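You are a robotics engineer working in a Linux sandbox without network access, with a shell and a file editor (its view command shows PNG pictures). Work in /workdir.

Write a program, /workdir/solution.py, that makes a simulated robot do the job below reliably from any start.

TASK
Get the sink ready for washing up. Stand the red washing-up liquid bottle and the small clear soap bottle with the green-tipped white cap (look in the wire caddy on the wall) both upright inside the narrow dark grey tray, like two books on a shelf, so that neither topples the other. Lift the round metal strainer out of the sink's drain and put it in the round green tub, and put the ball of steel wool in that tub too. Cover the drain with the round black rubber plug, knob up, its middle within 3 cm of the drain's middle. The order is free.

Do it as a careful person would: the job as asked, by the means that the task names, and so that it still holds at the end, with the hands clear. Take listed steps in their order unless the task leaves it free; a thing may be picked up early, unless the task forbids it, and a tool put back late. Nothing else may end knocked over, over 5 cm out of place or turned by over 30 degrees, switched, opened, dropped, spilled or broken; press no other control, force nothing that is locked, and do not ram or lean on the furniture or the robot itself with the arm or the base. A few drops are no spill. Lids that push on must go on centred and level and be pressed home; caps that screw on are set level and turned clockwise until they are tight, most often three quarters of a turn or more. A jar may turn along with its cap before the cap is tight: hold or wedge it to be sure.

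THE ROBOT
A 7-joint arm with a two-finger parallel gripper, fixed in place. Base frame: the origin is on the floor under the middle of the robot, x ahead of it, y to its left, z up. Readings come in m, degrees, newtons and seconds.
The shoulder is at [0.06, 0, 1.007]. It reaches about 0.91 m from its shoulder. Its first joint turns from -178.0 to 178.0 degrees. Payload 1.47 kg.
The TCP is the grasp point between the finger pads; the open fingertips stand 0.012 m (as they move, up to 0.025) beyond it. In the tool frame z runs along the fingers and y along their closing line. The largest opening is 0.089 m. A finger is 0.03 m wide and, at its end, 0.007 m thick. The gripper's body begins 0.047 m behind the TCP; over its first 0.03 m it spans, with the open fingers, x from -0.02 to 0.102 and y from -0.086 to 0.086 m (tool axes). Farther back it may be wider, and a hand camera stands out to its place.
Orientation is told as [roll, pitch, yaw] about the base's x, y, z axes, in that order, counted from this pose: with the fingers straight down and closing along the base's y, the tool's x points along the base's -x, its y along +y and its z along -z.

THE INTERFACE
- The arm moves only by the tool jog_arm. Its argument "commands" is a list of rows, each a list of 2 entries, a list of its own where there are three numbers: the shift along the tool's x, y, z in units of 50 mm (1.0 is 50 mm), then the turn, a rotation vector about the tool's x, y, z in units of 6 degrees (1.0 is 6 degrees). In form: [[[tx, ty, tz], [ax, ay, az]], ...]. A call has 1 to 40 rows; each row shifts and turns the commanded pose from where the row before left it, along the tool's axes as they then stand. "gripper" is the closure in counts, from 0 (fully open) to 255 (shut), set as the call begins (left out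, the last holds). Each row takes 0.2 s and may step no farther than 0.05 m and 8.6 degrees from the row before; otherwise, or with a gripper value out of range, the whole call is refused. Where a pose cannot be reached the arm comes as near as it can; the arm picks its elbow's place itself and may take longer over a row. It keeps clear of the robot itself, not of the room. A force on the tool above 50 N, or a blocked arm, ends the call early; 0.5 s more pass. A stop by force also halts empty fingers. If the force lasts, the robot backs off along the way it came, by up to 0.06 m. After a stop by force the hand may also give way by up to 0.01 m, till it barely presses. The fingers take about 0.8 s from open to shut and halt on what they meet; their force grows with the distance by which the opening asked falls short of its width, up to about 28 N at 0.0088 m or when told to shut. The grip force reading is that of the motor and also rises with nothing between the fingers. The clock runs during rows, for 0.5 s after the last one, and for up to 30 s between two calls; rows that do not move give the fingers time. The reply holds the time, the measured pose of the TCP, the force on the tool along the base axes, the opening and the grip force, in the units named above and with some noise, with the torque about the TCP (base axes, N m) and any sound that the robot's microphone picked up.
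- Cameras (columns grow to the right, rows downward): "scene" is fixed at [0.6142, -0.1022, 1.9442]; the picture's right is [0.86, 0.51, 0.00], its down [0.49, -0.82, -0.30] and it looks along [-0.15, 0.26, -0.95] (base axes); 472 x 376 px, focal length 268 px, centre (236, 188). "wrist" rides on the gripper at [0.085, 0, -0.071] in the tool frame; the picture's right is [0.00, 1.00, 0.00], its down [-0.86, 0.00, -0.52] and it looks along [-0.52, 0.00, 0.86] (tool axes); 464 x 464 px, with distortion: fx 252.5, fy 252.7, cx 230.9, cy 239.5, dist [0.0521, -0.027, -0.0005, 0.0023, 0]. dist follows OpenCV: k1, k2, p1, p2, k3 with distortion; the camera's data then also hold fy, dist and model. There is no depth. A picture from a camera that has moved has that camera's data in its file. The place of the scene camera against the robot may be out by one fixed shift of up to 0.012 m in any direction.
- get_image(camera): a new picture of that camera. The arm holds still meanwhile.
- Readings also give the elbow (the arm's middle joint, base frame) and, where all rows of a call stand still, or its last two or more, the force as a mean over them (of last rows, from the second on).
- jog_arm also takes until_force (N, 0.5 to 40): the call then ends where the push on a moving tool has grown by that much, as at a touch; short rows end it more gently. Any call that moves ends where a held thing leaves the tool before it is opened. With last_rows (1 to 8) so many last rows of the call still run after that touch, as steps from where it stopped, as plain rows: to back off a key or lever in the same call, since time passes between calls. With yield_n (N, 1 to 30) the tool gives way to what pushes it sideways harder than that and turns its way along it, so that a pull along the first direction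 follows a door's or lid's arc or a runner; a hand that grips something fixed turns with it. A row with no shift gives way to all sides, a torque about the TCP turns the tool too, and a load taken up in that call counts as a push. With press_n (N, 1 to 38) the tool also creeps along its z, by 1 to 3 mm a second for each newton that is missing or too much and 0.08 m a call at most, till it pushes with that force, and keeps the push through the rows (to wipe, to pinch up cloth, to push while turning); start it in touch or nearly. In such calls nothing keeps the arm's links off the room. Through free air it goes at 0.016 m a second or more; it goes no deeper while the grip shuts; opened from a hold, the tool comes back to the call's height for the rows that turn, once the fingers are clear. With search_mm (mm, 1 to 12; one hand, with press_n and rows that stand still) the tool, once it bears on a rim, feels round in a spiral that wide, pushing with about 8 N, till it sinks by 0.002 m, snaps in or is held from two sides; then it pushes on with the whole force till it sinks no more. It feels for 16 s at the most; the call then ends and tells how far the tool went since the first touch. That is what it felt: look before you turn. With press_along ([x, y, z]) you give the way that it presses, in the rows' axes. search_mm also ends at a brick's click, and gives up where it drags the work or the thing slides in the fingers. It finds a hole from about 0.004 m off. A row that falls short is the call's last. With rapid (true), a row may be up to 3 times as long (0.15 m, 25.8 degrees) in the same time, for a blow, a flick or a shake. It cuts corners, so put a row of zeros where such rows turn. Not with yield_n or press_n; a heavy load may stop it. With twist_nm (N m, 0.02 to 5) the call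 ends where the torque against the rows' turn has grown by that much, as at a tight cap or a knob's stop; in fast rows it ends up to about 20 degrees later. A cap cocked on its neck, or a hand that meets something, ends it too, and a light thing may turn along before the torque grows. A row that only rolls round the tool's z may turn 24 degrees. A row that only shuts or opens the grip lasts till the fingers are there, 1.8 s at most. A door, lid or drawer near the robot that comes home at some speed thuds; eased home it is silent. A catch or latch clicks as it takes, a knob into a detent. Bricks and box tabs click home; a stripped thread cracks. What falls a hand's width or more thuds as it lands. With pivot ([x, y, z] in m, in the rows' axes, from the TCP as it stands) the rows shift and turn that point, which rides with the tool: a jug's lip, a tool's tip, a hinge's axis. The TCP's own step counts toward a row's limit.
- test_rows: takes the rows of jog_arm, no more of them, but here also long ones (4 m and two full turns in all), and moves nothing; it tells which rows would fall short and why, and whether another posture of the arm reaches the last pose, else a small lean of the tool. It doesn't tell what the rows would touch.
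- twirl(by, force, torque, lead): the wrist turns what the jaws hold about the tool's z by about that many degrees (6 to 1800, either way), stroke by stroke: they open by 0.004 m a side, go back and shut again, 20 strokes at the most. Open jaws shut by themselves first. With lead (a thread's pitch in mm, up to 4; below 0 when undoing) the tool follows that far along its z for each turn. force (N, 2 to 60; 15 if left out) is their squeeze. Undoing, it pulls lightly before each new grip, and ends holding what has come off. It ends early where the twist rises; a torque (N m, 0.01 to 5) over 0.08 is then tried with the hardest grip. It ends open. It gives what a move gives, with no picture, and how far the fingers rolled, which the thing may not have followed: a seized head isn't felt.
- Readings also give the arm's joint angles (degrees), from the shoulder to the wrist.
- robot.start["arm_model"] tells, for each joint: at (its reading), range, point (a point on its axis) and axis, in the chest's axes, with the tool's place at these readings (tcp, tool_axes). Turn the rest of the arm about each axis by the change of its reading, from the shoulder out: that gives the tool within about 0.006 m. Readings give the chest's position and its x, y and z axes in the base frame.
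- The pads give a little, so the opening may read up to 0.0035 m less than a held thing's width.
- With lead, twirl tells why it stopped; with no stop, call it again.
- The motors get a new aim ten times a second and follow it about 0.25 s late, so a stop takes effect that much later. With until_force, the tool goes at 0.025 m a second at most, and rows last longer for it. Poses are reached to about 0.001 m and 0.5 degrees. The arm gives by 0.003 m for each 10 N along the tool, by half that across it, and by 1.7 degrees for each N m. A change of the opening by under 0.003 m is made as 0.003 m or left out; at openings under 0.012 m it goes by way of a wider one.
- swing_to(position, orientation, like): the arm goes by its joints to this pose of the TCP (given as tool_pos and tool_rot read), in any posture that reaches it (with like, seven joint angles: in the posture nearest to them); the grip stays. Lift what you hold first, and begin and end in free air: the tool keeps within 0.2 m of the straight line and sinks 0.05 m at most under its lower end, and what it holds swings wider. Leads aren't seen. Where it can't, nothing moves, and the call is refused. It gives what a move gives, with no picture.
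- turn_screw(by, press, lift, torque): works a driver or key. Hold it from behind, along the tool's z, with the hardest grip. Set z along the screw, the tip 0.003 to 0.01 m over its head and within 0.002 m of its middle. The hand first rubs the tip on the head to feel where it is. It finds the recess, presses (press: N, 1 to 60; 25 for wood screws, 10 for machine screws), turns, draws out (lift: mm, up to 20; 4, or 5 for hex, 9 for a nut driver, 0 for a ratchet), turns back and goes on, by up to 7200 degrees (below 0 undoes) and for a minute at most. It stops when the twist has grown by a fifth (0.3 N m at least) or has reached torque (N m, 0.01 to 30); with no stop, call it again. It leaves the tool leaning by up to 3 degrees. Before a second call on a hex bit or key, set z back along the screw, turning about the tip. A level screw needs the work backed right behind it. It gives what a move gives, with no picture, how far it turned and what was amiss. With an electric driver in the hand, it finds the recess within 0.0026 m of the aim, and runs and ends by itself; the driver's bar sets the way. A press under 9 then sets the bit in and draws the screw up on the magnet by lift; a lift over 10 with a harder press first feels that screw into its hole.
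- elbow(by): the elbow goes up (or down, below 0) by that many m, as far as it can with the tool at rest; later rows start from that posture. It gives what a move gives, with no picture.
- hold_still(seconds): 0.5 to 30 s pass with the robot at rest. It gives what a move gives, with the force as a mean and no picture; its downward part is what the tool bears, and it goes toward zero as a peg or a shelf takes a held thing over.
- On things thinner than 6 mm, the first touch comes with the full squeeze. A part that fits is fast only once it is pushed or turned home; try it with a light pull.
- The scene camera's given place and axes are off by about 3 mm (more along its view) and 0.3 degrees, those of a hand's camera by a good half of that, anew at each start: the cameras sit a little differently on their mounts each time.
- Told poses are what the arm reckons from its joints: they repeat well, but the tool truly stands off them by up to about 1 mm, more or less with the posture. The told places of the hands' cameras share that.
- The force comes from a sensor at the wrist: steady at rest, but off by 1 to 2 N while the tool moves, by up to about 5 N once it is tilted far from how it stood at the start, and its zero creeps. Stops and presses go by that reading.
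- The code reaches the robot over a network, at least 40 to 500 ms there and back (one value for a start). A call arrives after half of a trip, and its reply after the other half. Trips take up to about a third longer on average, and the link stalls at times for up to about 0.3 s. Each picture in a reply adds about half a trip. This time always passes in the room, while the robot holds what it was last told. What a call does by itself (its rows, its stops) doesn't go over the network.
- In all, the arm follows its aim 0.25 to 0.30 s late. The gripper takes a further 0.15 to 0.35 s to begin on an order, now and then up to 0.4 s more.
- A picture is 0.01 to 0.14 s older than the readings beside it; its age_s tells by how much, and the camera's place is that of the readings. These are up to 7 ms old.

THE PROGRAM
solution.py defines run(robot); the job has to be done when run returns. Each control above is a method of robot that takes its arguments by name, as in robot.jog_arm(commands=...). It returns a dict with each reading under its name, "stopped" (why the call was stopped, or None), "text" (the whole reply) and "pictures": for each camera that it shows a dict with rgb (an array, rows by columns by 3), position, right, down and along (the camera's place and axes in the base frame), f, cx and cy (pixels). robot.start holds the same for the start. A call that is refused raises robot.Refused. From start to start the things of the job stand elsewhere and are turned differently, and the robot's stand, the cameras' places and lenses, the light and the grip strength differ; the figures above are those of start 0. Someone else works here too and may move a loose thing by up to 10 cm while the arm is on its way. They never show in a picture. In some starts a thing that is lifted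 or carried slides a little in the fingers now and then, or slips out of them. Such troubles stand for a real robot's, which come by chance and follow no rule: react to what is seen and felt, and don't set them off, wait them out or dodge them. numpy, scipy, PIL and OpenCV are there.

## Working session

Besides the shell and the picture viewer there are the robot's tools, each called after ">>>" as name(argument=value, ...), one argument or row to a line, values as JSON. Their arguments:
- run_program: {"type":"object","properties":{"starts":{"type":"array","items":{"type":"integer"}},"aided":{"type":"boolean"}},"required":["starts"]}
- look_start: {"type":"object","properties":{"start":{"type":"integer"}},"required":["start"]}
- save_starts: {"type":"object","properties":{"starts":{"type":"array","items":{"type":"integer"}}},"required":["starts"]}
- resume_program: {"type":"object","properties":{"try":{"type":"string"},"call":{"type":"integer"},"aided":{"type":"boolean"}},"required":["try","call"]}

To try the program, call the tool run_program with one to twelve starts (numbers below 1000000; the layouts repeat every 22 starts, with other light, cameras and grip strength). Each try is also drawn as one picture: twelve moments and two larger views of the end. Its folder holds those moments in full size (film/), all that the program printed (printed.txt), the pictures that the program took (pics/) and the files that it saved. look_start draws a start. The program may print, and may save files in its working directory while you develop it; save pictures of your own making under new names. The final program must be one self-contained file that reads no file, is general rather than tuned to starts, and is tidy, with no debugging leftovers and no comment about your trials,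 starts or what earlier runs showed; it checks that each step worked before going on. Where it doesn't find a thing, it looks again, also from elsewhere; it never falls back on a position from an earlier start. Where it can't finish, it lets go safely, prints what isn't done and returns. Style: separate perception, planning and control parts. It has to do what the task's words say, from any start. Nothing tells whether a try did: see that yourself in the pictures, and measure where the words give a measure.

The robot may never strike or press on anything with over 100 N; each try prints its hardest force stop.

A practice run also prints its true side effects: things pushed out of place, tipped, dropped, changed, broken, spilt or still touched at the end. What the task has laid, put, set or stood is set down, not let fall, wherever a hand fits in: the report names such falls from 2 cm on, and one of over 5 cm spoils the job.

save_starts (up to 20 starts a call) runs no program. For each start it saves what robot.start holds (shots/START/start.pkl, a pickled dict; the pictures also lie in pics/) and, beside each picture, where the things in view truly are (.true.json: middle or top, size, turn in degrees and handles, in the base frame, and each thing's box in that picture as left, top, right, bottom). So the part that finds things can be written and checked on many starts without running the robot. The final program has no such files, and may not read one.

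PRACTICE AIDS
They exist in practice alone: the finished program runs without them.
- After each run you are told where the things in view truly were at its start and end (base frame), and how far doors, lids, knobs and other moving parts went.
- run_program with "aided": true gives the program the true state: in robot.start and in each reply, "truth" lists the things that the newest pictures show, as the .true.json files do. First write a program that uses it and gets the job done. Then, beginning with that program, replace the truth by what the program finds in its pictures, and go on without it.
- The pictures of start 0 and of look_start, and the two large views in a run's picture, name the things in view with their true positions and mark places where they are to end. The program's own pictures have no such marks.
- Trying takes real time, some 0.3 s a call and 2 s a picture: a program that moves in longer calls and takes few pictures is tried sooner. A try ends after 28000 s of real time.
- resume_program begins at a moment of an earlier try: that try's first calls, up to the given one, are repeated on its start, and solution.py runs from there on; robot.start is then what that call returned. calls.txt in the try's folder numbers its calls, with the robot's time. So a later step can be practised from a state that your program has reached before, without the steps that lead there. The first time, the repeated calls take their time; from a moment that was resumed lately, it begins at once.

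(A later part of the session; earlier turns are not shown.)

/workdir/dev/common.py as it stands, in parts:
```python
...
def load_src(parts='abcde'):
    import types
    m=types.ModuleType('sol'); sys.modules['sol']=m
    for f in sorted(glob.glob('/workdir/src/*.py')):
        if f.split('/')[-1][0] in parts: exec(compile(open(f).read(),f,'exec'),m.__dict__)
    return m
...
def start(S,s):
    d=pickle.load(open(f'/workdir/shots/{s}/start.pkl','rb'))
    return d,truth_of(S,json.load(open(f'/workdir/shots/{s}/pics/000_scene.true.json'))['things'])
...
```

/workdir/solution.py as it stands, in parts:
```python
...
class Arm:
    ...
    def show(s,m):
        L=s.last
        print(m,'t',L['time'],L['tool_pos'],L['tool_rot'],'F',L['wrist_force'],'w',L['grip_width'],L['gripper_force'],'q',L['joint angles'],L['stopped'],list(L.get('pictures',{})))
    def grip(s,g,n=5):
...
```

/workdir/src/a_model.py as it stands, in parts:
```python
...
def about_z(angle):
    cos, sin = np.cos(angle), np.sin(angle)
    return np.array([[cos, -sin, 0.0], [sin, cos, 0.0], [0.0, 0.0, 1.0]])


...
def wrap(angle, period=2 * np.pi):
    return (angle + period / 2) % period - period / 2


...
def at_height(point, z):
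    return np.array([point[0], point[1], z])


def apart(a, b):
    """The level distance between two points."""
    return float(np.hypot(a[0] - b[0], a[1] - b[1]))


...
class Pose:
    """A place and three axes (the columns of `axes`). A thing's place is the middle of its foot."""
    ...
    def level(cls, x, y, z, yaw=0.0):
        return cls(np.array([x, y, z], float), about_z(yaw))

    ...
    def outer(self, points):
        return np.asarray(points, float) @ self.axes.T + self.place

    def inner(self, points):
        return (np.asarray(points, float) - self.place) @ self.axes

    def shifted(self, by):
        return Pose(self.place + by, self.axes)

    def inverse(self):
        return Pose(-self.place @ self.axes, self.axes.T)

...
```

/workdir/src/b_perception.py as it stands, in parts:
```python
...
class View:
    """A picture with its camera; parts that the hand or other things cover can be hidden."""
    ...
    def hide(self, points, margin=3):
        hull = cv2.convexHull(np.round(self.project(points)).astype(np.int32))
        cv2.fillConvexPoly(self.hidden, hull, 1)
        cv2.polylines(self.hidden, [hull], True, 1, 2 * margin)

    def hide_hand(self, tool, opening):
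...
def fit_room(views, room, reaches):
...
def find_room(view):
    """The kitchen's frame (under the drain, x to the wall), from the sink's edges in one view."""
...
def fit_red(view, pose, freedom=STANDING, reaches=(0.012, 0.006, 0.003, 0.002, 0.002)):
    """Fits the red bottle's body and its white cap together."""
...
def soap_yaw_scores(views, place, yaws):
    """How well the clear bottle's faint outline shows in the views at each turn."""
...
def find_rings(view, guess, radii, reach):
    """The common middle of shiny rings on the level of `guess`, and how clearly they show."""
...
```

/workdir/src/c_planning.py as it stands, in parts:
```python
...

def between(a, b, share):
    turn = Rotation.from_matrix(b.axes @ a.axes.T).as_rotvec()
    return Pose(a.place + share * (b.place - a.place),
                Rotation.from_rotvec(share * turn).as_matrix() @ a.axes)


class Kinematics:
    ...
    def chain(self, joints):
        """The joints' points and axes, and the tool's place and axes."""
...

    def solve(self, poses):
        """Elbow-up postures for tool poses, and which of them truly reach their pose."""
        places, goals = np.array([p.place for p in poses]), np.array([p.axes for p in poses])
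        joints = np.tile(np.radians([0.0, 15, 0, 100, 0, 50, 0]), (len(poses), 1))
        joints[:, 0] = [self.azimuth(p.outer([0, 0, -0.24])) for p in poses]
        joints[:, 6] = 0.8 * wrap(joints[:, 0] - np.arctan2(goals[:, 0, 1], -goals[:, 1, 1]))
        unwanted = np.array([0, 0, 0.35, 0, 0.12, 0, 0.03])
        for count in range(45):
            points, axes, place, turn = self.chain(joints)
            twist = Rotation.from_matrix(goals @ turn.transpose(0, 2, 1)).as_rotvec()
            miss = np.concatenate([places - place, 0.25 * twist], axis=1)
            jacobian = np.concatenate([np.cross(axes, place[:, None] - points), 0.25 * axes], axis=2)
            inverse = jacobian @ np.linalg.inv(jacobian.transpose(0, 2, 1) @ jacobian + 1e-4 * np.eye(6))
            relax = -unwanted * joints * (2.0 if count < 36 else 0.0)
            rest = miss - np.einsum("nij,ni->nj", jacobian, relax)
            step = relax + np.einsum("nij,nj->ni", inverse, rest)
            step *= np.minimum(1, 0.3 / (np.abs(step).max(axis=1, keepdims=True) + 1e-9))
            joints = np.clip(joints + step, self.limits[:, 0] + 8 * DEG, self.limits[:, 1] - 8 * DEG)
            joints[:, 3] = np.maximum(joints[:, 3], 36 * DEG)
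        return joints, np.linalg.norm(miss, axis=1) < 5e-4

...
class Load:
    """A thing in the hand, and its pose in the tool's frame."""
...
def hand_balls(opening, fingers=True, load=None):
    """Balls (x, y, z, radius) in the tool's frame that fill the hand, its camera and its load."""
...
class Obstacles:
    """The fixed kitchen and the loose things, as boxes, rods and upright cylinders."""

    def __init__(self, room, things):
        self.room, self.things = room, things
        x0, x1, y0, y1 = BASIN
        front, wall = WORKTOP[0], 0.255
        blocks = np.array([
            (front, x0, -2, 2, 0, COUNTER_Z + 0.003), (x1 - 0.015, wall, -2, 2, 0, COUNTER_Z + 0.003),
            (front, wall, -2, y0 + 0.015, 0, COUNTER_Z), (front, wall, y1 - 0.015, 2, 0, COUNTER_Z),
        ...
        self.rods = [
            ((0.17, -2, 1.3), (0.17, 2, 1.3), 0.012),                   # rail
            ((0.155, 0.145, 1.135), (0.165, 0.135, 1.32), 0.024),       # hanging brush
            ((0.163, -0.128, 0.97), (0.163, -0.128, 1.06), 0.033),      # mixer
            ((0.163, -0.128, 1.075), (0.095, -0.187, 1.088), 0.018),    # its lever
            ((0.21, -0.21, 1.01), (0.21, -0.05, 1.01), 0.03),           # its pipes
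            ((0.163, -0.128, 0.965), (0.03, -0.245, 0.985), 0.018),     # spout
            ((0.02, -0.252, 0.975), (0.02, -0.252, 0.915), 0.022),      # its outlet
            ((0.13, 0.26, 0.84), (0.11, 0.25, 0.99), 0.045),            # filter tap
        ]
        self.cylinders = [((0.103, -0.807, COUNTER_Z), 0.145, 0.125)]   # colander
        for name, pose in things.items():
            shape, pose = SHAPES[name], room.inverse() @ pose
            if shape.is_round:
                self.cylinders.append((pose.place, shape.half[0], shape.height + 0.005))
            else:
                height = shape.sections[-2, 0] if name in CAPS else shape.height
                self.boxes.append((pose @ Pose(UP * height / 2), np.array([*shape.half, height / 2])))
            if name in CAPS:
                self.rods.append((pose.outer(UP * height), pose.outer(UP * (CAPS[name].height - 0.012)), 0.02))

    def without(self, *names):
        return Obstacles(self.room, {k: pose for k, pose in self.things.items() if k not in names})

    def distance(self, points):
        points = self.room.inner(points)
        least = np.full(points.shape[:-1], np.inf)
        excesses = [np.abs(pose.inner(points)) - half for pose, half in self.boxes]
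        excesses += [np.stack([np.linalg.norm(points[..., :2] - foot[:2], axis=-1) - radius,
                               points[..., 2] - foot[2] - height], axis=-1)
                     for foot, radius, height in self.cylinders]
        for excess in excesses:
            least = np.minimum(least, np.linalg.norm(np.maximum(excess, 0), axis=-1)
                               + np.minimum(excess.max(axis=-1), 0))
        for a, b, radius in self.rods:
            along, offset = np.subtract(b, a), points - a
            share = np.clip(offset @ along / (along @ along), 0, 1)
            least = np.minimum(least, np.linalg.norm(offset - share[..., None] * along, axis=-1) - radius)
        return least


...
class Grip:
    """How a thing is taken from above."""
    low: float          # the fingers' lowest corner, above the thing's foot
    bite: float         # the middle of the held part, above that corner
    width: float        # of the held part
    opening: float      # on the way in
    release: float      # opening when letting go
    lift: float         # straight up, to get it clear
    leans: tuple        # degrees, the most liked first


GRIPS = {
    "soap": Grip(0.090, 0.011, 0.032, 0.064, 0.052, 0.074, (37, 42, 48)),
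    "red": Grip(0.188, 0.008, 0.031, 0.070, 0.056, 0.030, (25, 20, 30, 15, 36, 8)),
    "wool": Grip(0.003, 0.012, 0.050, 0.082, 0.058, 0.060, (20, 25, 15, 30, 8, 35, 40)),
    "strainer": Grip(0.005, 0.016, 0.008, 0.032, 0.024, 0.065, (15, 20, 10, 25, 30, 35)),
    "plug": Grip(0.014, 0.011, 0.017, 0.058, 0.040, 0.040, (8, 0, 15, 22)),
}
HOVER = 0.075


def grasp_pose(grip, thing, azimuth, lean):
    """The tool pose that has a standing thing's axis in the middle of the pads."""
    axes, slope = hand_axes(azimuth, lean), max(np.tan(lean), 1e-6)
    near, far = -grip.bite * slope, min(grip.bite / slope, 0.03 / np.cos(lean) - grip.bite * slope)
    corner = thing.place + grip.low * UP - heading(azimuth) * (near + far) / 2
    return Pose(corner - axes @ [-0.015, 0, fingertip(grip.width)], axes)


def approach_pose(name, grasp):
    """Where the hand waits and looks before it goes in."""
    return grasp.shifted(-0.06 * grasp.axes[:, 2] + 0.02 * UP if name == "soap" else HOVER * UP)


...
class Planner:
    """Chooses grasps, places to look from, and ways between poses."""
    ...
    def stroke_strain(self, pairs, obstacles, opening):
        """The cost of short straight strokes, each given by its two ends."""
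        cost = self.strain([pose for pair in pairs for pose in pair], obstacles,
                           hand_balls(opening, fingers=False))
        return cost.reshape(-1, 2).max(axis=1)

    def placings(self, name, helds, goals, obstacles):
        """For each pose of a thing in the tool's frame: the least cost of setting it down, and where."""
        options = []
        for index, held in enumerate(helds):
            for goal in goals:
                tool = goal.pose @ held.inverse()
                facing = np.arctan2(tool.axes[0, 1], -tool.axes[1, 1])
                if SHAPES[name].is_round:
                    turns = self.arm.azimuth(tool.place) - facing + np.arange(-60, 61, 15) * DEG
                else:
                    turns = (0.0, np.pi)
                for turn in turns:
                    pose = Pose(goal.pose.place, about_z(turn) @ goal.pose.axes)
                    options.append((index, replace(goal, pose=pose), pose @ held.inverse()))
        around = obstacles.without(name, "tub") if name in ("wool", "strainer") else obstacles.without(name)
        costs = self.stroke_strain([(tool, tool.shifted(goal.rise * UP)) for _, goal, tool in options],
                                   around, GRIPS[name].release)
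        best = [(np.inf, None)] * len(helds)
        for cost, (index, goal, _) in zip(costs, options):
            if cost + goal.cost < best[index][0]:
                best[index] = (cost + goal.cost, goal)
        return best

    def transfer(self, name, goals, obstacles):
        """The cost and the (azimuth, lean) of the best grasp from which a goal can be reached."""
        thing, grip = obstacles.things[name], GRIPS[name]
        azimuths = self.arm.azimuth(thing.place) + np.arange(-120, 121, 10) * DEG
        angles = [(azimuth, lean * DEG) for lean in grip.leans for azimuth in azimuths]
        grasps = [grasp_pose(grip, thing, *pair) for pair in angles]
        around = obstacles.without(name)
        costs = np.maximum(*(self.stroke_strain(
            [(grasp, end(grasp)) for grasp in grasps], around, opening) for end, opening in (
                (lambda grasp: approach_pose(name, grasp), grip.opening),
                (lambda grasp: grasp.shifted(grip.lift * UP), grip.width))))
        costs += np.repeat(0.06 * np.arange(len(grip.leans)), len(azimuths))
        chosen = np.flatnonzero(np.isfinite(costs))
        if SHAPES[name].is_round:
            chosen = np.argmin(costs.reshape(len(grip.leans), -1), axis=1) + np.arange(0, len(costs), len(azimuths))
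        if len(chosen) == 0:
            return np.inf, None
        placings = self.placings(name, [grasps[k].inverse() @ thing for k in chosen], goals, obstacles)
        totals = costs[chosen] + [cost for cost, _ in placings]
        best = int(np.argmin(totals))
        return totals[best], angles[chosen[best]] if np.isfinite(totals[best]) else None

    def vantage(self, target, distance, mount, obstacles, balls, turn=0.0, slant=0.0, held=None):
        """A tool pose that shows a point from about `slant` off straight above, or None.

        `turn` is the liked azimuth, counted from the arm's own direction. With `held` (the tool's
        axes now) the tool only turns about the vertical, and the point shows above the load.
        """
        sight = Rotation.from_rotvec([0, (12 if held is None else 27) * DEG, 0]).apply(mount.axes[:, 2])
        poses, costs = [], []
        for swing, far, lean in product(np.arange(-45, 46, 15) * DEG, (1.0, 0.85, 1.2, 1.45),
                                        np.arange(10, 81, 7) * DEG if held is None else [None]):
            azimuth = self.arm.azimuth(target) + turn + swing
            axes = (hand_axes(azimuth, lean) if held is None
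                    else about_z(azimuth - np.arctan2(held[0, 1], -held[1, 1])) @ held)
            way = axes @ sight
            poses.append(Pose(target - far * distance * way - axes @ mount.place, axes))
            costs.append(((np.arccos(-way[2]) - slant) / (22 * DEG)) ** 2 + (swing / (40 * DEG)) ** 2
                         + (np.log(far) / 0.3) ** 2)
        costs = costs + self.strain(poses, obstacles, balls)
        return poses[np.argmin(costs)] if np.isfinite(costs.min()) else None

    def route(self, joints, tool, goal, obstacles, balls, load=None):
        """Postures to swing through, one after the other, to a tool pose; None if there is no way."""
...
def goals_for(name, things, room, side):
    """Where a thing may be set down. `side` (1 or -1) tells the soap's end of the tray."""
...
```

View /workdir/view/a.png

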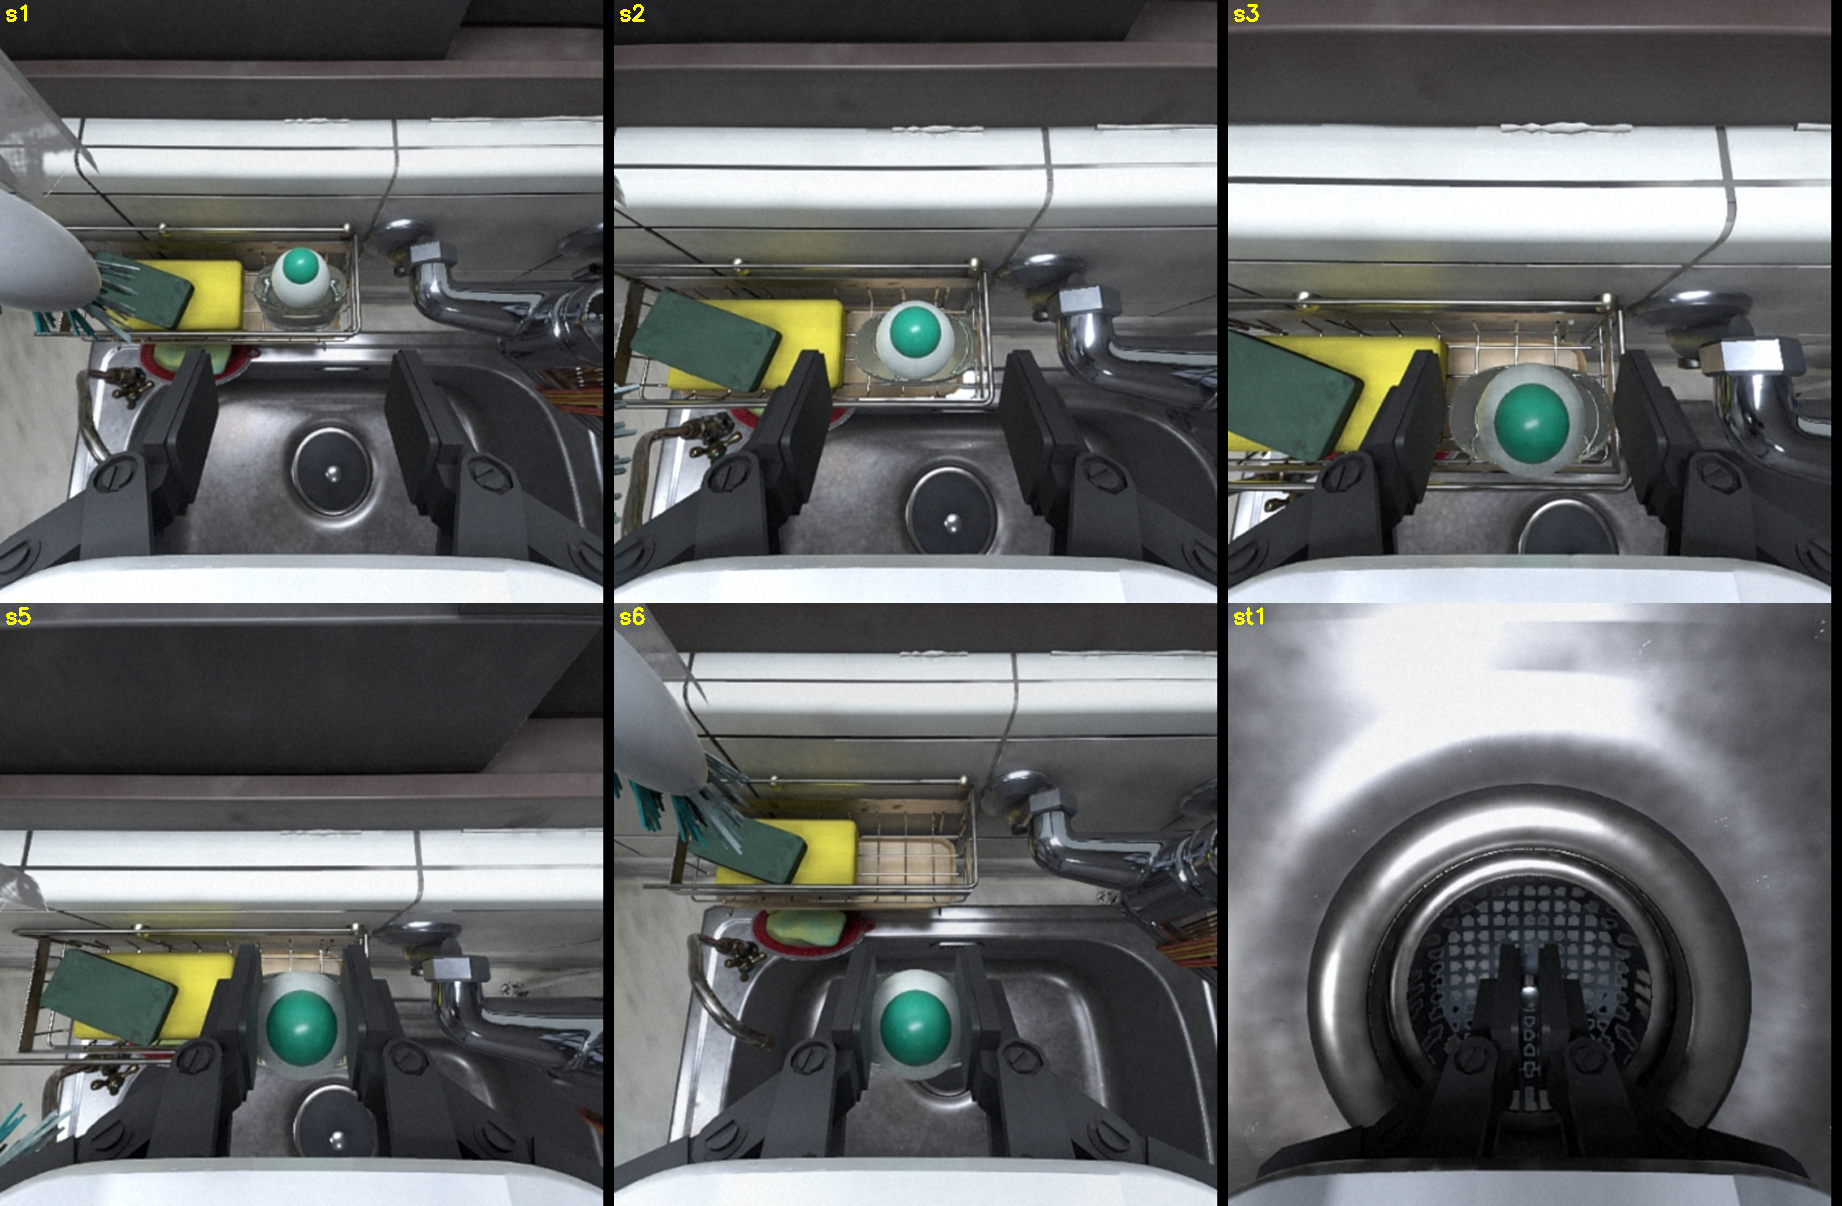

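```bash
cd /workdir; python3 - <<'E'
import re
p='src/c_planning.py'; s=open(p).read()
s=s.replace('''        self.cylinders = [((0.103, -0.807, COUNTER_Z), 0.145, 0.125)]   # colander
        for name, pose in things.items():
            shape, pose = SHAPES[name], room.inverse() @ pose
            if shape.is_round:
                self.cylinders.append((pose.place, shape.half[0], shape.height + 0.005))
''','''        self.tubes = [((0.107, -0.819, z), -1, radius, 0.95 - z)        # colander
                      for z, radius in ((0.82, 0.1), (0.86, 0.118), (0.915, 0.135))]
        for name, pose in things.items():
            shape, pose = SHAPES[name], room.inverse() @ pose
            if shape.is_round:
                self.tubes.append((pose.place, 0.07 if name == "tub" else -1, shape.half[0], shape.height))
''')
s=s.replace('''            ((0.13, 0.26, 0.84), (0.11, 0.25, 0.99), 0.045),            # filter tap
''','''            ((0.13, 0.26, 0.84), (0.11, 0.25, 0.99), 0.045),            # filter tap
            ((0.08, -0.67, 0.94), (0.14, -0.67, 0.94), 0.02),           # colander's handle
''')
s=s.replace('''        excesses += [np.stack([np.linalg.norm(points[..., :2] - foot[:2], axis=-1) - radius,
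                               points[..., 2] - foot[2] - height], axis=-1)
                     for foot, radius, height in self.cylinders]
''','''        for foot, inner, outer, height in self.tubes:
            offset = points - foot
            radius = np.linalg.norm(offset[..., :2], axis=-1)
            excesses.append(np.stack([np.maximum(inner - radius, radius - outer),
                                      np.abs(offset[..., 2] - height / 2) - height / 2], axis=-1))
''')
s=s.replace("as boxes, rods and upright cylinders","as boxes, rods and upright tubes")
s=s.replace("(20, 25, 15, 30, 8, 35, 40)","(20, 25, 15, 30, 8, 35, 41, 48, 55)")
s=s.replace('''def between(a, b, share):''','''def facing(axes):
    """The azimuth of tool axes whose closing line is level."""
    return float(np.arctan2(axes[0, 1], -axes[1, 1]))


def turn_between(a, b):
    return float(Rotation.from_matrix(a @ b.T).magnitude())


def between(a, b, share):''')
s=s.replace('''    def solve(self, poses):''','''    def pose(self, joints):
        _, _, places, axes = self.chain(joints[None])
        return Pose(places[0], axes[0])

    def solve(self, poses):''')
a=s.index("    def placings("); b=s.index("    def transfer(")
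s=s[:a]+'''    def setting_poses(self, name, held, goal):
        """Tool poses that bring a held thing to a goal; the wool may be set down at any lean."""
        azimuths = self.arm.azimuth(goal.pose.place) + np.arange(-60, 61, 15) * DEG
        if name == "wool":
            return [grasp_pose(GRIPS[name], goal.pose, azimuth, lean * DEG)
                    for azimuth in azimuths for lean in (10, 17, 24, 30, 36, 42)]
        turns = (0.0, np.pi)
        if SHAPES[name].is_round:
            turns = azimuths - facing(goal.pose.axes @ held.axes.T)
        return [Pose(goal.pose.place, about_z(turn) @ goal.pose.axes) @ held.inverse() for turn in turns]

    def placings(self, name, helds, goals, obstacles, liked=None):
        """For each pose of a thing in the tool's frame: the cost, goal and tool pose of its best
        setting down. Tool axes near `liked` are preferred."""
        if name == "wool" and len(helds) > 1:
            return self.placings(name, helds[:1], goals, obstacles, liked) * len(helds)
        options = [(index, goal, tool) for index, held in enumerate(helds) for goal in goals
                   for tool in self.setting_poses(name, held, goal)]
        costs = self.stroke_strain([(tool, tool.shifted(goal.rise * UP)) for _, goal, tool in options],
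                                   obstacles.without(name), GRIPS[name].release)
        best = [(np.inf, None, None)] * len(helds)
        for cost, (index, goal, tool) in zip(costs, options):
            cost += goal.cost + (0 if liked is None else turn_between(liked, tool.axes))
            if cost < best[index][0]:
                best[index] = (cost, goal, tool)
        return best

'''+s[b:]
s=s.replace("[cost for cost, _ in placings]","[placing[0] for placing in placings]")
s=s.replace("about_z(azimuth - np.arctan2(held[0, 1], -held[1, 1])) @ held","about_z(azimuth - facing(held)) @ held")
s=s.replace("joints[:, 0] - np.arctan2(goals[:, 0, 1], -goals[:, 1, 1]))","joints[:, 0] - [facing(axes) for axes in goals])")
open(p,'w').write(s)
E
cd dev; cat > t5.py <<'E'
from common import *
S=load_src('abc')
for s in range(22):
    d,T=start(S,s); room=T.pop('drain'); P=S.Planner(d); t0=time.time()
    for side,order in ((1,'soap red wool'),(-1,'soap red wool'),(1,'wool soap red')):
        th=dict(T); line='%2d side %2d'%(s,side)
        for n in order.split()+['strainer','plug']:
            g=S.goals_for(n,th,room,side); c,a=P.transfer(n,g,S.Obstacles(room,th))
            line+=' | %s %5.2f'%(n[:4],c)+(' az%4.0f l%2.0f'%(np.degrees(a[0]-room.yaw),np.degrees(a[1])) if a else ' '*11)
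            th[n]=g[0].pose
        print(line[:118])
E
python3 t5.py
```

```text
 0 side  1 | soap  1.71 az  41 l48 | red  0.07 az -81 l25 | wool  3.11 az  -8 l20 | stra  1.25 az   9 l10 | plug  0.00
 0 side -1 | soap  1.70 az  41 l48 | red  0.06 az -81 l25 | wool  2.61 az -88 l20 | stra  1.25 az   9 l10 | plug  0.00
 0 side  1 | wool  2.17 az -88 l25 | soap  1.71 az  41 l48 | red  0.07 az -81 l25 | stra  1.25 az   9 l10 | plug  0.00
 1 side  1 | soap  1.66 az  18 l48 | red  0.11 az -89 l25 | wool  2.04 az -21 l25 | stra  1.29 az   5 l15 | plug  0.00
 1 side -1 | soap  2.04 az  28 l37 | red  0.10 az -89 l25 | wool  1.95 az -81 l25 | stra  1.29 az   5 l15 | plug  0.00
 1 side  1 | wool  2.13 az -91 l30 | soap  1.66 az  18 l48 | red  0.11 az -89 l25 | stra  1.29 az   5 l15 | plug  0.00
 2 side  1 | soap  1.87 az  14 l48 | red  0.01 az -73 l25 | wool  2.82 az -46 l30 | stra  1.29 az  -0 l15 | plug  0.00
 2 side -1 | soap  1.87 az  44 l48 | red  0.00 az -63 l25 | wool  2.36 az -46 l25 | stra  1.29 az  -0 l15 | plug  0.00
 2 side  1 | wool  3.53 az -96 l30 | soap  1.87 az  14 l48 | red  0.01 az -73 l25 | stra  1.29 az  -0 l15 | plug  0.00
 3 side  1 | soap  1.69 az  13 l37 | red  0.14 az -39 l25 | wool  2.30 az -69 l30 | stra  1.29 az  -0 l15 | plug  0.00
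 3 side -1 | soap  1.49 az  43 l48 | red  0.16 az   1 l25 | wool  2.12 az -79 l35 | stra  1.29 az  -0 l15 | plug  0.00
 3 side  1 | wool  2.29 az -89 l41 | soap  1.69 az  13 l37 | red  0.14 az -39 l25 | stra  1.29 az  -0 l15 | plug  0.00
 4 side  1 | soap  1.53 az  27 l42 | red  0.09 az -91 l25 | wool  2.68 az -81 l25 | stra  1.54 az  15 l20 | plug  0.00
 4 side -1 | soap  2.13 az  27 l42 | red  0.08 az -81 l25 | wool  2.68 az -81 l25 | stra  1.54 az  15 l20 | plug  0.00
 4 side  1 | wool  2.68 az -81 l25 | soap  1.53 az  27 l42 | red  0.09 az -91 l25 | stra  1.54 az  15 l20 | plug  0.00
 5 side  1 | soap  1.72 az  22 l48 | red  0.16 az -24 l25 | wool  1.98 az -50 l35 | stra  1.28 az  11 l10 | plug  0.00
 5 side -1 | soap  2.09 az  32 l48 | red  0.16 az -84 l25 | wool  1.98 az -50 l35 | stra  1.28 az  11 l10 | plug  0.00
 5 side  1 | wool  2.51 az -70 l25 | soap  1.72 az  22 l48 | red  0.16 az -24 l25 | stra  1.28 az  11 l10 | plug  0.00
 6 side  1 | soap  1.70 az  24 l48 | red  0.15 az-116 l25 | wool  4.87 az  -6 l35 | stra  2.07 az -40 l25 | plug  0.00
 6 side -1 | soap  3.07 az  14 l37 | red  0.06 az -86 l25 | wool  4.87 az  -6 l35 | stra  2.07 az -40 l25 | plug  0.00
 6 side  1 | wool   inf            | soap  1.70 az  24 l48 | red  0.15 az-116 l25 | stra  2.07 az -40 l25 | plug  0.00
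 7 side  1 | soap  1.74 az  38 l48 | red  0.01 az -77 l25 | wool  1.81 az  -5 l25 | stra  1.28 az   6 l10 | plug  0.00
 7 side -1 | soap  2.69 az  48 l48 | red  0.01 az -67 l25 | wool  1.81 az  -5 l25 | stra  1.28 az   6 l10 | plug  0.00
 7 side  1 | wool  2.13 az -95 l20 | soap  1.74 az  38 l48 | red  0.01 az -77 l25 | stra  1.28 az   6 l10 | plug  0.00
 8 side  1 | soap  1.72 az  21 l48 | red  0.13 az -81 l25 | wool  2.02 az  33 l20 | stra  1.26 az  23 l10 | plug  0.06
 8 side -1 | soap  2.04 az  21 l48 | red  0.11 az -81 l25 | wool  2.02 az  33 l20 | stra  1.26 az  23 l10 | plug  0.06
 8 side  1 | wool  2.02 az  33 l20 | soap  1.72 az  21 l48 | red  0.13 az -81 l25 | stra  1.26 az  23 l10 | plug  0.06
 9 side  1 | soap  1.65 az  16 l48 | red  0.10 az -33 l25 | wool  1.59 az  11 l20 | stra  1.28 az  17 l10 | plug  0.07
 9 side -1 | soap  1.75 az  36 l48 | red  0.12 az -33 l25 | wool  1.59 az  11 l20 | stra  1.28 az  17 l10 | plug  0.07
 9 side  1 | wool  1.60 az  11 l20 | soap  1.65 az  16 l48 | red  0.10 az -33 l25 | stra  1.28 az  17 l10 | plug  0.07
10 side  1 | soap  1.50 az  45 l48 | red  0.11 az -91 l25 | wool  2.35 az -65 l55 | stra  1.29 az  17 l10 | plug  0.06
10 side -1 | soap  1.48 az  35 l48 | red  0.10 az -91 l25 | wool  2.35 az -65 l55 | stra  1.29 az  17 l10 | plug  0.06
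10 side  1 | wool  3.63 az   5 l48 | soap  1.50 az  45 l48 | red  0.11 az -91 l25 | stra  1.29 az  17 l10 | plug  0.06
11 side  1 | soap  1.83 az  22 l48 | red  0.04 az -40 l25 | wool  3.31 az  28 l30 | stra  1.28 az  11 l10 | plug  0.00
11 side -1 | soap  1.87 az  52 l48 | red  0.06 az -40 l25 | wool  2.23 az-102 l 8 | stra  1.28 az  11 l10 | plug  0.00
11 side  1 | wool  2.23 az-102 l 8 | soap  1.83 az  22 l48 | red  0.04 az -40 l25 | stra  1.28 az  11 l10 | plug  0.00
12 side  1 | soap  1.95 az  28 l48 | red  0.12 az -44 l25 | wool  2.77 az   6 l35 | stra  1.29 az   6 l15 | plug  0.00
12 side -1 | soap  1.87 az  48 l48 | red  0.14 az -34 l25 | wool  1.98 az -94 l20 | stra  1.29 az   6 l15 | plug  0.00
12 side  1 | wool  1.98 az -94 l20 | soap  1.95 az  28 l48 | red  0.12 az -44 l25 | stra  1.29 az   6 l15 | plug  0.00
13 side  1 | soap  1.68 az  22 l48 | red  0.04 az -86 l25 | wool  2.51 az   2 l25 | stra  1.28 az  11 l10 | plug  0.00
13 side -1 | soap  1.84 az  42 l48 | red  0.03 az -86 l25 | wool  2.51 az   2 l25 | stra  1.28 az  11 l10 | plug  0.00
13 side  1 | wool  2.66 az -98 l41 | soap  1.68 az  22 l48 | red  0.04 az -86 l25 | stra  1.28 az  11 l10 | plug  0.00
14 side  1 | soap  2.15 az  38 l37 | red  0.09 az -78 l25 | wool  1.94 az -58 l20 | stra  1.28 az   6 l10 | plug  0.00
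14 side -1 | soap  2.31 az  48 l42 | red  0.09 az -88 l25 | wool  1.53 az -78 l20 | stra  1.28 az   6 l10 | plug  0.00
14 side  1 | wool  2.34 az-108 l25 | soap  2.15 az  38 l37 | red  0.09 az -78 l25 | stra  1.28 az   6 l10 | plug  0.00
15 side  1 | soap  1.88 az  28 l48 | red  0.13 az -70 l30 | wool  3.18 az -68 l30 | stra  1.79 az  15 l20 | plug  0.00
15 side -1 | soap  1.64 az  28 l48 | red  0.01 az -70 l25 | wool  3.12 az -68 l30 | stra  1.79 az  15 l20 | plug  0.00
15 side  1 | wool   inf            | soap  1.88 az  28 l48 | red  0.13 az -70 l30 | stra  1.79 az  15 l20 | plug  0.00
16 side  1 | soap  1.52 az  24 l42 | red  0.14 az -97 l25 | wool  4.02 az  -8 l41 | stra  1.28 az  -0 l10 | plug  0.01
16 side -1 | soap  2.45 az  14 l37 | red  0.13 az-107 l25 | wool  1.90 az -58 l25 | stra  1.28 az  -0 l10 | plug  0.03
16 side  1 | wool  2.13 az -78 l25 | soap  1.52 az  24 l42 | red  0.14 az -97 l25 | stra  1.28 az  -0 l10 | plug  0.01
17 side  1 | soap  1.66 az  18 l48 | red  0.10 az -89 l25 | wool   inf            | stra  1.29 az   5 l15 | plug  0.04
17 side -1 | soap  2.34 az  48 l48 | red  0.10 az -99 l25 | wool  3.24 az -71 l20 | stra  1.29 az   5 l15 | plug  0.02
17 side  1 | wool  4.02 az -81 l25 | soap  1.66 az  18 l48 | red  0.10 az -89 l25 | stra  1.29 az   5 l15 | plug  0.04
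18 side  1 | soap  1.69 az  18 l48 | red  0.01 az -80 l25 | wool  2.73 az  -4 l20 | stra  1.48 az   6 l15 | plug  0.00
18 side -1 | soap  1.73 az  28 l48 | red  0.00 az -70 l25 | wool  2.19 az -94 l20 | stra  1.48 az   6 l15 | plug  0.00
18 side  1 | wool  2.24 az -94 l25 | soap  1.69 az  18 l48 | red  0.01 az -80 l25 | stra  1.48 az   6 l15 | plug  0.00
19 side  1 | soap  1.51 az  24 l42 | red  0.00 az -70 l25 | wool  3.37 az -76 l41 | stra  1.56 az  -0 l20 | plug  0.00
19 side -1 | soap  1.46 az  24 l42 | red  0.00 az -70 l25 | wool  3.04 az -86 l30 | stra  1.56 az  -0 l20 | plug  0.00
19 side  1 | wool  3.24 az -86 l30 | soap  1.51 az  24 l42 | red  0.00 az -70 l25 | stra  1.56 az  -0 l20 | plug  0.00
20 side  1 | soap  1.75 az  22 l48 | red  0.13 az -92 l25 | wool  1.71 az  18 l25 | stra  1.28 az  11 l10 | plug  0.06
20 side -1 | soap  2.05 az  32 l37 | red  0.11 az -92 l25 | wool  1.57 az-102 l20 | stra  1.28 az  11 l10 | plug  0.06
20 side  1 | wool  1.57 az-102 l20 | soap  1.75 az  22 l48 | red  0.13 az -92 l25 | stra  1.28 az  11 l10 | plug  0.06
21 side  1 | soap  1.61 az  17 l48 | red  0.24 az-108 l30 | wool  3.82 az   2 l48 | stra  1.56 az  15 l20 | plug  0.00
21 side -1 | soap  2.74 az  17 l42 | red  0.05 az -78 l25 | wool  3.82 az   2 l48 | stra  1.56 az  15 l20 | plug  0.00
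21 side  1 | wool  4.95 az -68 l30 | soap  1.61 az  17 l48 | red  0.24 az-108 l30 | stra  1.56 az  15 l20 | plug  0.00
```

```bash
cd /workdir; cat > src/d_control.py <<'E'
# ======================================================================================
# Control
# ======================================================================================

class Setback(Exception):
    """A step didn't work; the job takes stock and tries again."""


class Arm:
    """The robot's calls in terms of poses, with its newest readings."""

    FINGERS_DOWN = np.diag([-1.0, 1.0, -1.0])
    STILL = [[0.0, 0.0, 0.0], [0.0, 0.0, 0.0]]
    MOST_ROWS = 40
    TOUCH = 3.0     # N

    def __init__(self, robot):
        self.robot, self.load = robot, None
        self._read(robot.start)
        wrist = View(robot.start["pictures"]["wrist"])
        self.mount = self.tool.inverse() @ Pose(wrist.eye, wrist.axes)

    def _read(self, reply):
        turn = Rotation.from_euler("xyz", reply["tool_rot"], degrees=True).as_matrix()
        self.tool = Pose(np.array(reply["tool_pos"], float), turn @ self.FINGERS_DOWN)
        self.joints = np.radians(reply["joint angles"])
        self.opening = float(np.clip(reply["grip_width"], 0, FULL_OPENING))
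        self.force = np.array(reply["wrist_force"], float)
        self.stopped = reply.get("stopped")

    def _moved(self, reply):
        """Takes in a move's readings; a load that has left the fingers is a setback."""
        self._read(reply)
        if self.load and (not self.holds(self.load.name) or "left" in (self.stopped or "")):
            raise Setback(f"the {self.load.name} slipped")

    def holds(self, name):
        least, most = GRIPS[name].held
        return least <= self.opening <= most

    def look(self, camera="wrist"):
        view = View(self.robot.get_image(camera=camera)["pictures"][camera])
        if camera == "wrist":
            view.hide_hand(self.tool, self.opening)
        return view

    def swing(self, pose, joints):
        """Goes by the joints to a pose; False if the robot refuses."""
        angles = Rotation.from_matrix(pose.axes @ self.FINGERS_DOWN).as_euler("xyz", degrees=True)
        try:
            reply = self.robot.swing_to(position=pose.place.tolist(), orientation=angles.tolist(),
                                        like=np.degrees(joints).tolist())
        except self.robot.Refused:
            return False
        self._moved(reply)
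        if self.stopped:
            raise Setback("the arm was stopped on its way")
        return True

    def slide(self, goal, step=0.02, touch=None):
        """Goes straight to a pose in rows of `step`; False if something stops it on the way."""
        start = self.tool
        count = int(np.ceil(max(np.linalg.norm(goal.place - start.place) / step,
                                turn_between(goal.axes, start.axes) / (4 * DEG), 1)))
        poses = [between(start, goal, k / count) for k in range(count + 1)]
        rows = [[(a.inner(b.place) / 0.05).tolist(),
                 (Rotation.from_matrix(a.axes.T @ b.axes).as_rotvec() / (6 * DEG)).tolist()]
                for a, b in zip(poses, poses[1:])]
        guard = {} if touch is None else {"until_force": touch}
        for first in range(0, count, self.MOST_ROWS):
            self._moved(self.robot.jog_arm(commands=rows[first:first + self.MOST_ROWS], **guard))
            if self.stopped:
                return False
        return True

    def feel(self, goal, slow=0.012):
        """Goes straight to a pose, slowly over the last stretch; False at a touch on the way."""
        gap = np.linalg.norm(goal.place - self.tool.place)
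        if gap > slow + 0.003 and not self.slide(between(self.tool, goal, 1 - slow / gap), 0.004, self.TOUCH):
            return False
        return self.slide(goal, 0.0015, self.TOUCH)

    def set_opening(self, opening):
        closure = int(round(255 * (1 - opening / FULL_OPENING)))
        self._read(self.robot.jog_arm(commands=[self.STILL] * 6, gripper=closure))
E
cat > src/e_job.py <<'E'
# ======================================================================================
# The job
# ======================================================================================

TITLES = {"red": "stand the red bottle in the tray", "soap": "stand the soap bottle in the tray",
          "wool": "put the steel wool in the tub", "strainer": "put the strainer in the tub",
          "plug": "cover the drain with the plug"}
ORDERS = (("soap", "red", "wool"), ("soap", "wool", "red"), ("wool", "soap", "red"))
HOLDERS = {"soap": "tray", "red": "tray", "wool": "tub", "strainer": "tub", "plug": None}
SURE = {"tray": 0.45, "tub": 0.45, "plug": 0.5, "red": 0.45, "wool": 0.4, "soap": 0.5, "strainer": 0.5}
MOST_TRIES = 5


class Job:
    """Keeps track of where the things are, and moves them one by one."""

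    def __init__(self, robot):
        self.arm, self.planner = Arm(robot), Planner(robot.start)
        self.first_view = View(robot.start["pictures"]["scene"])
        self.room, self.things = None, {}
        self.order, self.side = (*ORDERS[0], "strainer", "plug"), 1

    # ---- Getting about

    def obstacles(self):
        return Obstacles(self.room, self.things)

    def balls(self):
        return hand_balls(self.arm.opening, load=self.arm.load)

    def go(self, pose):
        postures = self.planner.route(self.arm.joints, self.arm.tool, pose, self.obstacles(),
                                      self.balls(), self.arm.load)
        if postures is None:
            raise Setback("there is no free way")
        for joints in postures:
            self.swing(joints)

    def swing(self, joints, splits=2):
        if not self.arm.swing(self.planner.arm.pose(joints), joints):
            if splits == 0:
                raise Setback("the arm refuses the way")
            self.swing((self.arm.joints + joints) / 2, splits - 1)
            self.swing(joints, splits - 1)

    # ---- Looking

    def look(self):
        view, load = self.arm.look(), self.arm.load
        if load:
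            for shape in (SHAPES[load.name], CAPS.get(load.name)):
                if shape:
                    view.hide((self.arm.tool @ load.pose).outer(shape.points), margin=8)
        return view

    def look_at(self, point, distance=0.26, slant=0.0, turn=0.0):
        pose = self.planner.vantage(point, distance, self.arm.mount, self.obstacles(), self.balls(),
                                    turn, slant, self.arm.tool.axes if self.arm.load else None)
        if pose is None:
            raise Setback("there is no place to look from")
        self.go(pose)
        return self.look()

    def around(self, point, reach):
        x, y, _ = self.room.inner(point)
        return x - reach, x + reach, y - reach, y + reach

    def spot(self, view, name, rectangle, z):
        """Looks for a thing within a rectangle, and notes its pose if it is there."""
        sighting = find_thing(view, name, self.room, rectangle, z)
        if sighting is None or sighting.merit < SURE[name]:
            return False
        pose = sighting.pose
        if name == "soap" and name in self.things:
            pose = Pose(pose.place, self.things[name].axes)
        self.things[name] = pose
        return True

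    def refresh(self, view, name):
        """Looks for a thing where it was last seen, and then further round."""
        place = self.things[name].place
        return any(self.spot(view, name, self.around(place, reach), place[2]) for reach in (0.02, 0.12))

    def find_kitchen(self):
        sighting = find_room(self.first_view)
        self.room = sighting.pose
        for name in ("tray", "tub", "plug", "red"):
            self.spot(self.first_view, name, WORKTOP, COUNTER_Z)
        views = [self.look_at(self.room.outer([0, y, COUNTER_Z]), 0.42, 15 * DEG) for y in (0.0, -0.2)]
        self.room = fit_room(views, self.room, (0.025, 0.012, 0.006, 0.003)).pose
        self.find_drain()

    def find_drain(self):
        view = self.look_at(at_height(self.room.place, DRAIN_Z), 0.27)
        middle, clarity = find_rings(view, at_height(self.room.place, DRAIN_Z), (0.052, 0.074), 0.02)
        self.room = Pose(at_height(middle, 0), self.room.axes)
        self.spot(view, "strainer", self.around(middle, 0.01), STRAINER_SEAT_Z)

    def survey(self):
        view = self.look_at(self.room.outer([-0.15, -0.57, COUNTER_Z]), 0.42, 10 * DEG)
        for name in ("tray", "tub", "plug", "red", "wool"):
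            if name in self.things and self.is_done(name):
                continue
            if not (name in self.things and self.refresh(view, name)):
                self.spot(view, name, WORKTOP, COUNTER_Z)

    def find_soap(self):
        middle = self.room.outer([0.205, 0.06, CADDY_Z + 0.08])
        views = []
        for slant, turn in ((40, -15), (15, 0), (40, 25)):
            views.append(self.look_at(middle, 0.2, slant * DEG, turn * DEG))
            self.spot(views[-1], "soap", CADDY, CADDY_Z)
        yaws = np.arange(0, 180, 4) * DEG
        place = self.things["soap"].place
        self.things["soap"] = Pose(place, about_z(yaws[np.argmax(soap_yaw_scores(views, place, yaws))]))

    # ---- Moving things

    def is_done(self, name):
        if name not in HOLDERS or name not in self.things:
            return False
        place = self.things[name].place
        if name == "plug":
            return apart(place, self.room.place) < 0.02
        x, y, _ = self.things[HOLDERS[name]].inner(place)
        return abs(x) < 0.08 and abs(y) < 0.02 if name in CAPS else np.hypot(x, y) < 0.055

    def goals(self, name):
        return goals_for(name, self.things, self.room, self.side)

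    def choose_order(self):
        def cost(order, side):
            things, total = dict(self.things), 0.3 * ORDERS.index(order)
            for name in order:
                goals = goals_for(name, things, self.room, side)
                total += min(self.planner.transfer(name, goals, Obstacles(self.room, things))[0], 20)
                things[name] = goals[0].pose
            return total

        order, self.side = min(product(ORDERS, (1, -1)), key=lambda option: cost(*option))
        self.order = (*order, "strainer", "plug")

    def pick(self, name):
        grip, arm = GRIPS[name], self.arm
        arm.set_opening(grip.opening)
        for _ in range(4):
            before = self.things[name]
            _, angles = self.planner.transfer(name, self.goals(name), self.obstacles())
            if angles is None:
                raise Setback(f"the {name} can't be reached")
            self.go(approach_pose(name, grasp_pose(grip, before, *angles)))
            if not self.refresh(self.look(), name):
                raise Setback(f"the {name} isn't where it was")
            if apart(before.place, self.things[name].place) < 0.008:
                break
        thing = self.things[name]
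        grasp = grasp_pose(grip, thing, *angles)
        arm.slide(approach_pose(name, grasp))
        if not arm.feel(grasp) and np.linalg.norm(arm.tool.place - grasp.place) > 0.005:
            arm.slide(approach_pose(name, grasp))
            raise Setback(f"the fingers met something on the way to the {name}")
        arm.set_opening(0.0)
        if not arm.holds(name):
            arm.set_opening(grip.opening)
            arm.slide(approach_pose(name, grasp))
            raise Setback(f"the fingers missed the {name}")
        held = arm.tool.inverse() @ self.things.pop(name)
        arm.load = Load(name, Pose(held.place * [1, 0, 1], held.axes))
        arm.slide(arm.tool.shifted(grip.lift * UP), 0.006, 8.0)

    def place(self, name):
        grip, arm, holder = GRIPS[name], self.arm, HOLDERS[name]
        if holder:
            self.refresh(self.look_at(self.things[holder].place, 0.3), holder)
        liked = None
        for _ in range(4):
            _, goal, tool = self.planner.placings(name, [arm.load.pose], self.goals(name),
                                                  self.obstacles(), liked)[0]
            if goal is None:
                raise Setback(f"the {name} can't be set down")
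            above = tool.shifted(goal.rise * UP)
            if liked is not None and np.linalg.norm(above.place - arm.tool.place) < 0.01:
                break
            self.go(above)
            liked = tool.axes
            if name == "red":
                seen = fit_red(arm.look(), arm.tool @ arm.load.pose, np.array([3, 3, 3, 50, 50, 200]) / 1000)
                arm.load = Load(name, arm.tool.inverse() @ seen.pose)
            if holder:
                self.refresh(self.look(), holder)
        arm.slide(above)
        if name in CAPS:
            arm.feel(tool.shifted(0.065 * UP), 0.022)
        arm.feel(tool.shifted(-0.004 * UP), 0.016)
        self.things[name] = Pose(at_height((arm.tool @ arm.load.pose).place, goal.pose.place[2]),
                                 about_z((arm.tool @ arm.load.pose).yaw))
        arm.load = None
        arm.set_opening(grip.release)
        arm.slide(arm.tool.shifted(HOVER * UP), 0.01)
        self.refresh(self.look(), name)

    def run(self):
        self.find_kitchen()
        self.find_soap()
        self.survey()
        self.choose_order()
        for name in self.order:
            self.pick(name)
            self.place(name)
        self.survey()


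def run(robot):
    Job(robot).run()
E
python3 - <<'E'
p='/workdir/src/c_planning.py'; s=open(p).read()
a=s.index("    low: float "); b=s.index("HOVER = ")
s=s[:a]+'''    low: float          # the fingers' lowest corner, above the thing's foot
    bite: float         # the middle of the held part, above that corner
    width: float        # of the held part
    held: tuple         # the least and most opening that tells it is held
    opening: float      # on the way in
    release: float      # opening when letting go
    lift: float         # straight up, to get it clear
    leans: tuple        # degrees, the most liked first


GRIPS = {
    "soap": Grip(0.090, 0.011, 0.032, (0.018, 0.042), 0.064, 0.052, 0.074, (37, 42, 48)),
    "red": Grip(0.188, 0.008, 0.031, (0.024, 0.038), 0.070, 0.056, 0.030, (25, 20, 30, 15, 36, 8)),
    "wool": Grip(0.003, 0.012, 0.050, (0.012, 0.056), 0.082, 0.058, 0.060,
                 (20, 25, 15, 30, 8, 35, 41, 48, 55)),
    "strainer": Grip(0.005, 0.016, 0.008, (0.003, 0.013), 0.032, 0.024, 0.065, (15, 20, 10, 25, 30, 35)),
    "plug": Grip(0.014, 0.011, 0.017, (0.008, 0.026), 0.058, 0.040, 0.040, (8, 0, 15, 22)),
}
'''+s[b:]
open(p,'w').write(s)
E
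cat > dev/hook.py <<'E'


# ---- development hook (not part of the final program)
import pickle as _pickle, time as _time, traceback as _tb
_NAMES={'washing-up liquid bottle':'red','dish soap bottle':'soap','drain strainer':'strainer','small plastic tub':'tub','steel scourer':'wool','sink plug':'plug','storage tray':'tray','plug hole':'drain'}
_D=dict(n=0,truth={},t=0,shots=[],job=None)
def _log(*a): print('%6.1f'%_D['t'],*a,flush=True)
def _truth(r):
    for t in r.get('truth') or []:
        n=_NAMES.get(t['name'])
        if n:
            old=_D['truth'].get(n); c=np.array(t.get('centre',t.get('top')))
            job=_D['job']
            if old is not None and job and not (job.arm.load and job.arm.load.name==n) and np.linalg.norm(c-np.array(old.get('centre',old.get('top'))))>0.004: _log('   TRUTH',n,old.get('centre'),'->',t.get('centre'),'yaw',old.get('yaw'),t.get('yaw'),'tilt',t.get('tilt'))
            _D['truth'][n]=t
def _err(n,pose):
    t=_D['truth'].get(n)
    if not t: return ''
    c=np.array(t.get('centre',t.get('top'))); h=t['size'][2]/2 if len(t['size'])>2 else 0
    e=(pose.outer([0,0,h])-c)*1000
    return 'err %.1f %.1f %.1f'%tuple(e)+(' yaw %.1f'%np.degrees(wrap(pose.yaw-np.radians(t['yaw']+(90 if n=='drain' else 0)),np.pi)) if n in('red','soap','tray','drain') else '')+(' truetilt %s'%t['tilt'] if t.get('tilt') else '')
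class _Robot:
    def __init__(s,r): s.r=r; s.start=r.start; s.Refused=r.Refused; _truth(r.start)
    def __getattr__(s,k):
        f=getattr(s.r,k)
        def call(**kw):
            try: r=f(**kw)
            except s.Refused as e: _log('   REFUSED',k,str(e)[:160]); raise
            _D['t']=r.get('time',_D['t']); _truth(r)
            if k=='get_image':
                job=_D['job']; _D['n']+=1
                tag='/'.join(f.name for f in _tb.extract_stack()[:-1] if not f.name.startswith(('_','<')) and f.name not in('run','look','call','main'))
                _pickle.dump(dict(picture=r['pictures'][kw['camera']],truth=r.get('truth'),tag=tag,tool=(job.arm.tool.place,job.arm.tool.axes),opening=job.arm.opening,room=job.room and (job.room.place,job.room.axes),
                    load=job.arm.load and (job.arm.load.name,job.arm.load.pose.place,job.arm.load.pose.axes),things={k:(p.place,p.axes) for k,p in job.things.items()}),open('v%03d.pkl'%_D['n'],'wb'))
                _log('  pic',_D['n'],tag)
            elif r.get('stopped') or 'gripper' in kw or 'sound' in r and r['sound']: _log('  ',k,r.get('tool_pos'),'w',r.get('grip_width'),'F',r.get('wrist_force'),r.get('sound',''),(r.get('stopped') or '')[:150])
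            return r
        return call
def _wrap(cls,name,after):
    f=getattr(cls,name)
    def _g(self,*a,**k):
        t0=_time.process_time()
        try: r=f(self,*a,**k)
        except Setback as e: _log('SETBACK in',name,e); raise
        after(self,r,a,_time.process_time()-t0); return r
    setattr(cls,name,_g)
_ft=find_thing
def find_thing(view,name,room,rectangle,z,*a):
    s=_ft(view,name,room,rectangle,z,*a)
    _log('    find',name,'%.2f'%(rectangle[1]-rectangle[0]),'none' if s is None else 'sup %.2f vis %.2f %s'%(s.support,s.visible,_err(name,s.pose)))
    return s
_wrap(Job,'find_drain',lambda j,r,a,t:_log('room',_err('drain',j.room.shifted(DRAIN_Z*UP))))
_wrap(Job,'find_soap',lambda j,r,a,t:_log('soap',_err('soap',j.things['soap'])))
_wrap(Job,'choose_order',lambda j,r,a,t:_log('order',j.order,j.side,'cpu %.1f'%t))
_wrap(Job,'pick',lambda j,r,a,t:_log('picked',a[0],'cpu %.1f'%t))
_wrap(Job,'place',lambda j,r,a,t:_log('placed',a[0],'cpu %.1f'%t))
_wrap(Planner,'transfer',lambda j,r,a,t:_D['job'].__dict__.get('_q') or None)
def run(robot):
    job=Job(_Robot(robot)); _D['job']=job
    try: job.run()
    except Exception: _log('EXC',_tb.format_exc()[-900:])
    _log('END cpu %.0f'%_time.process_time())
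E
cat > build.sh <<'E'
#!/bin/bash
cd /workdir
python3 - "$@" <<'P'
import glob,sys
s='\n\n'.join(open(f).read() for f in sorted(glob.glob('src/*.py')))
if 'dev' in sys.argv: s+=open('dev/hook.py').read()
for a in sys.argv[1:]:
    if a.endswith('.py'): s+=open(a).read()
open('solution.py','w').write(s)
compile(s,'solution.py','exec')
P
E
chmod +x build.sh; ./build.sh dev
```

```text
(no output)
```

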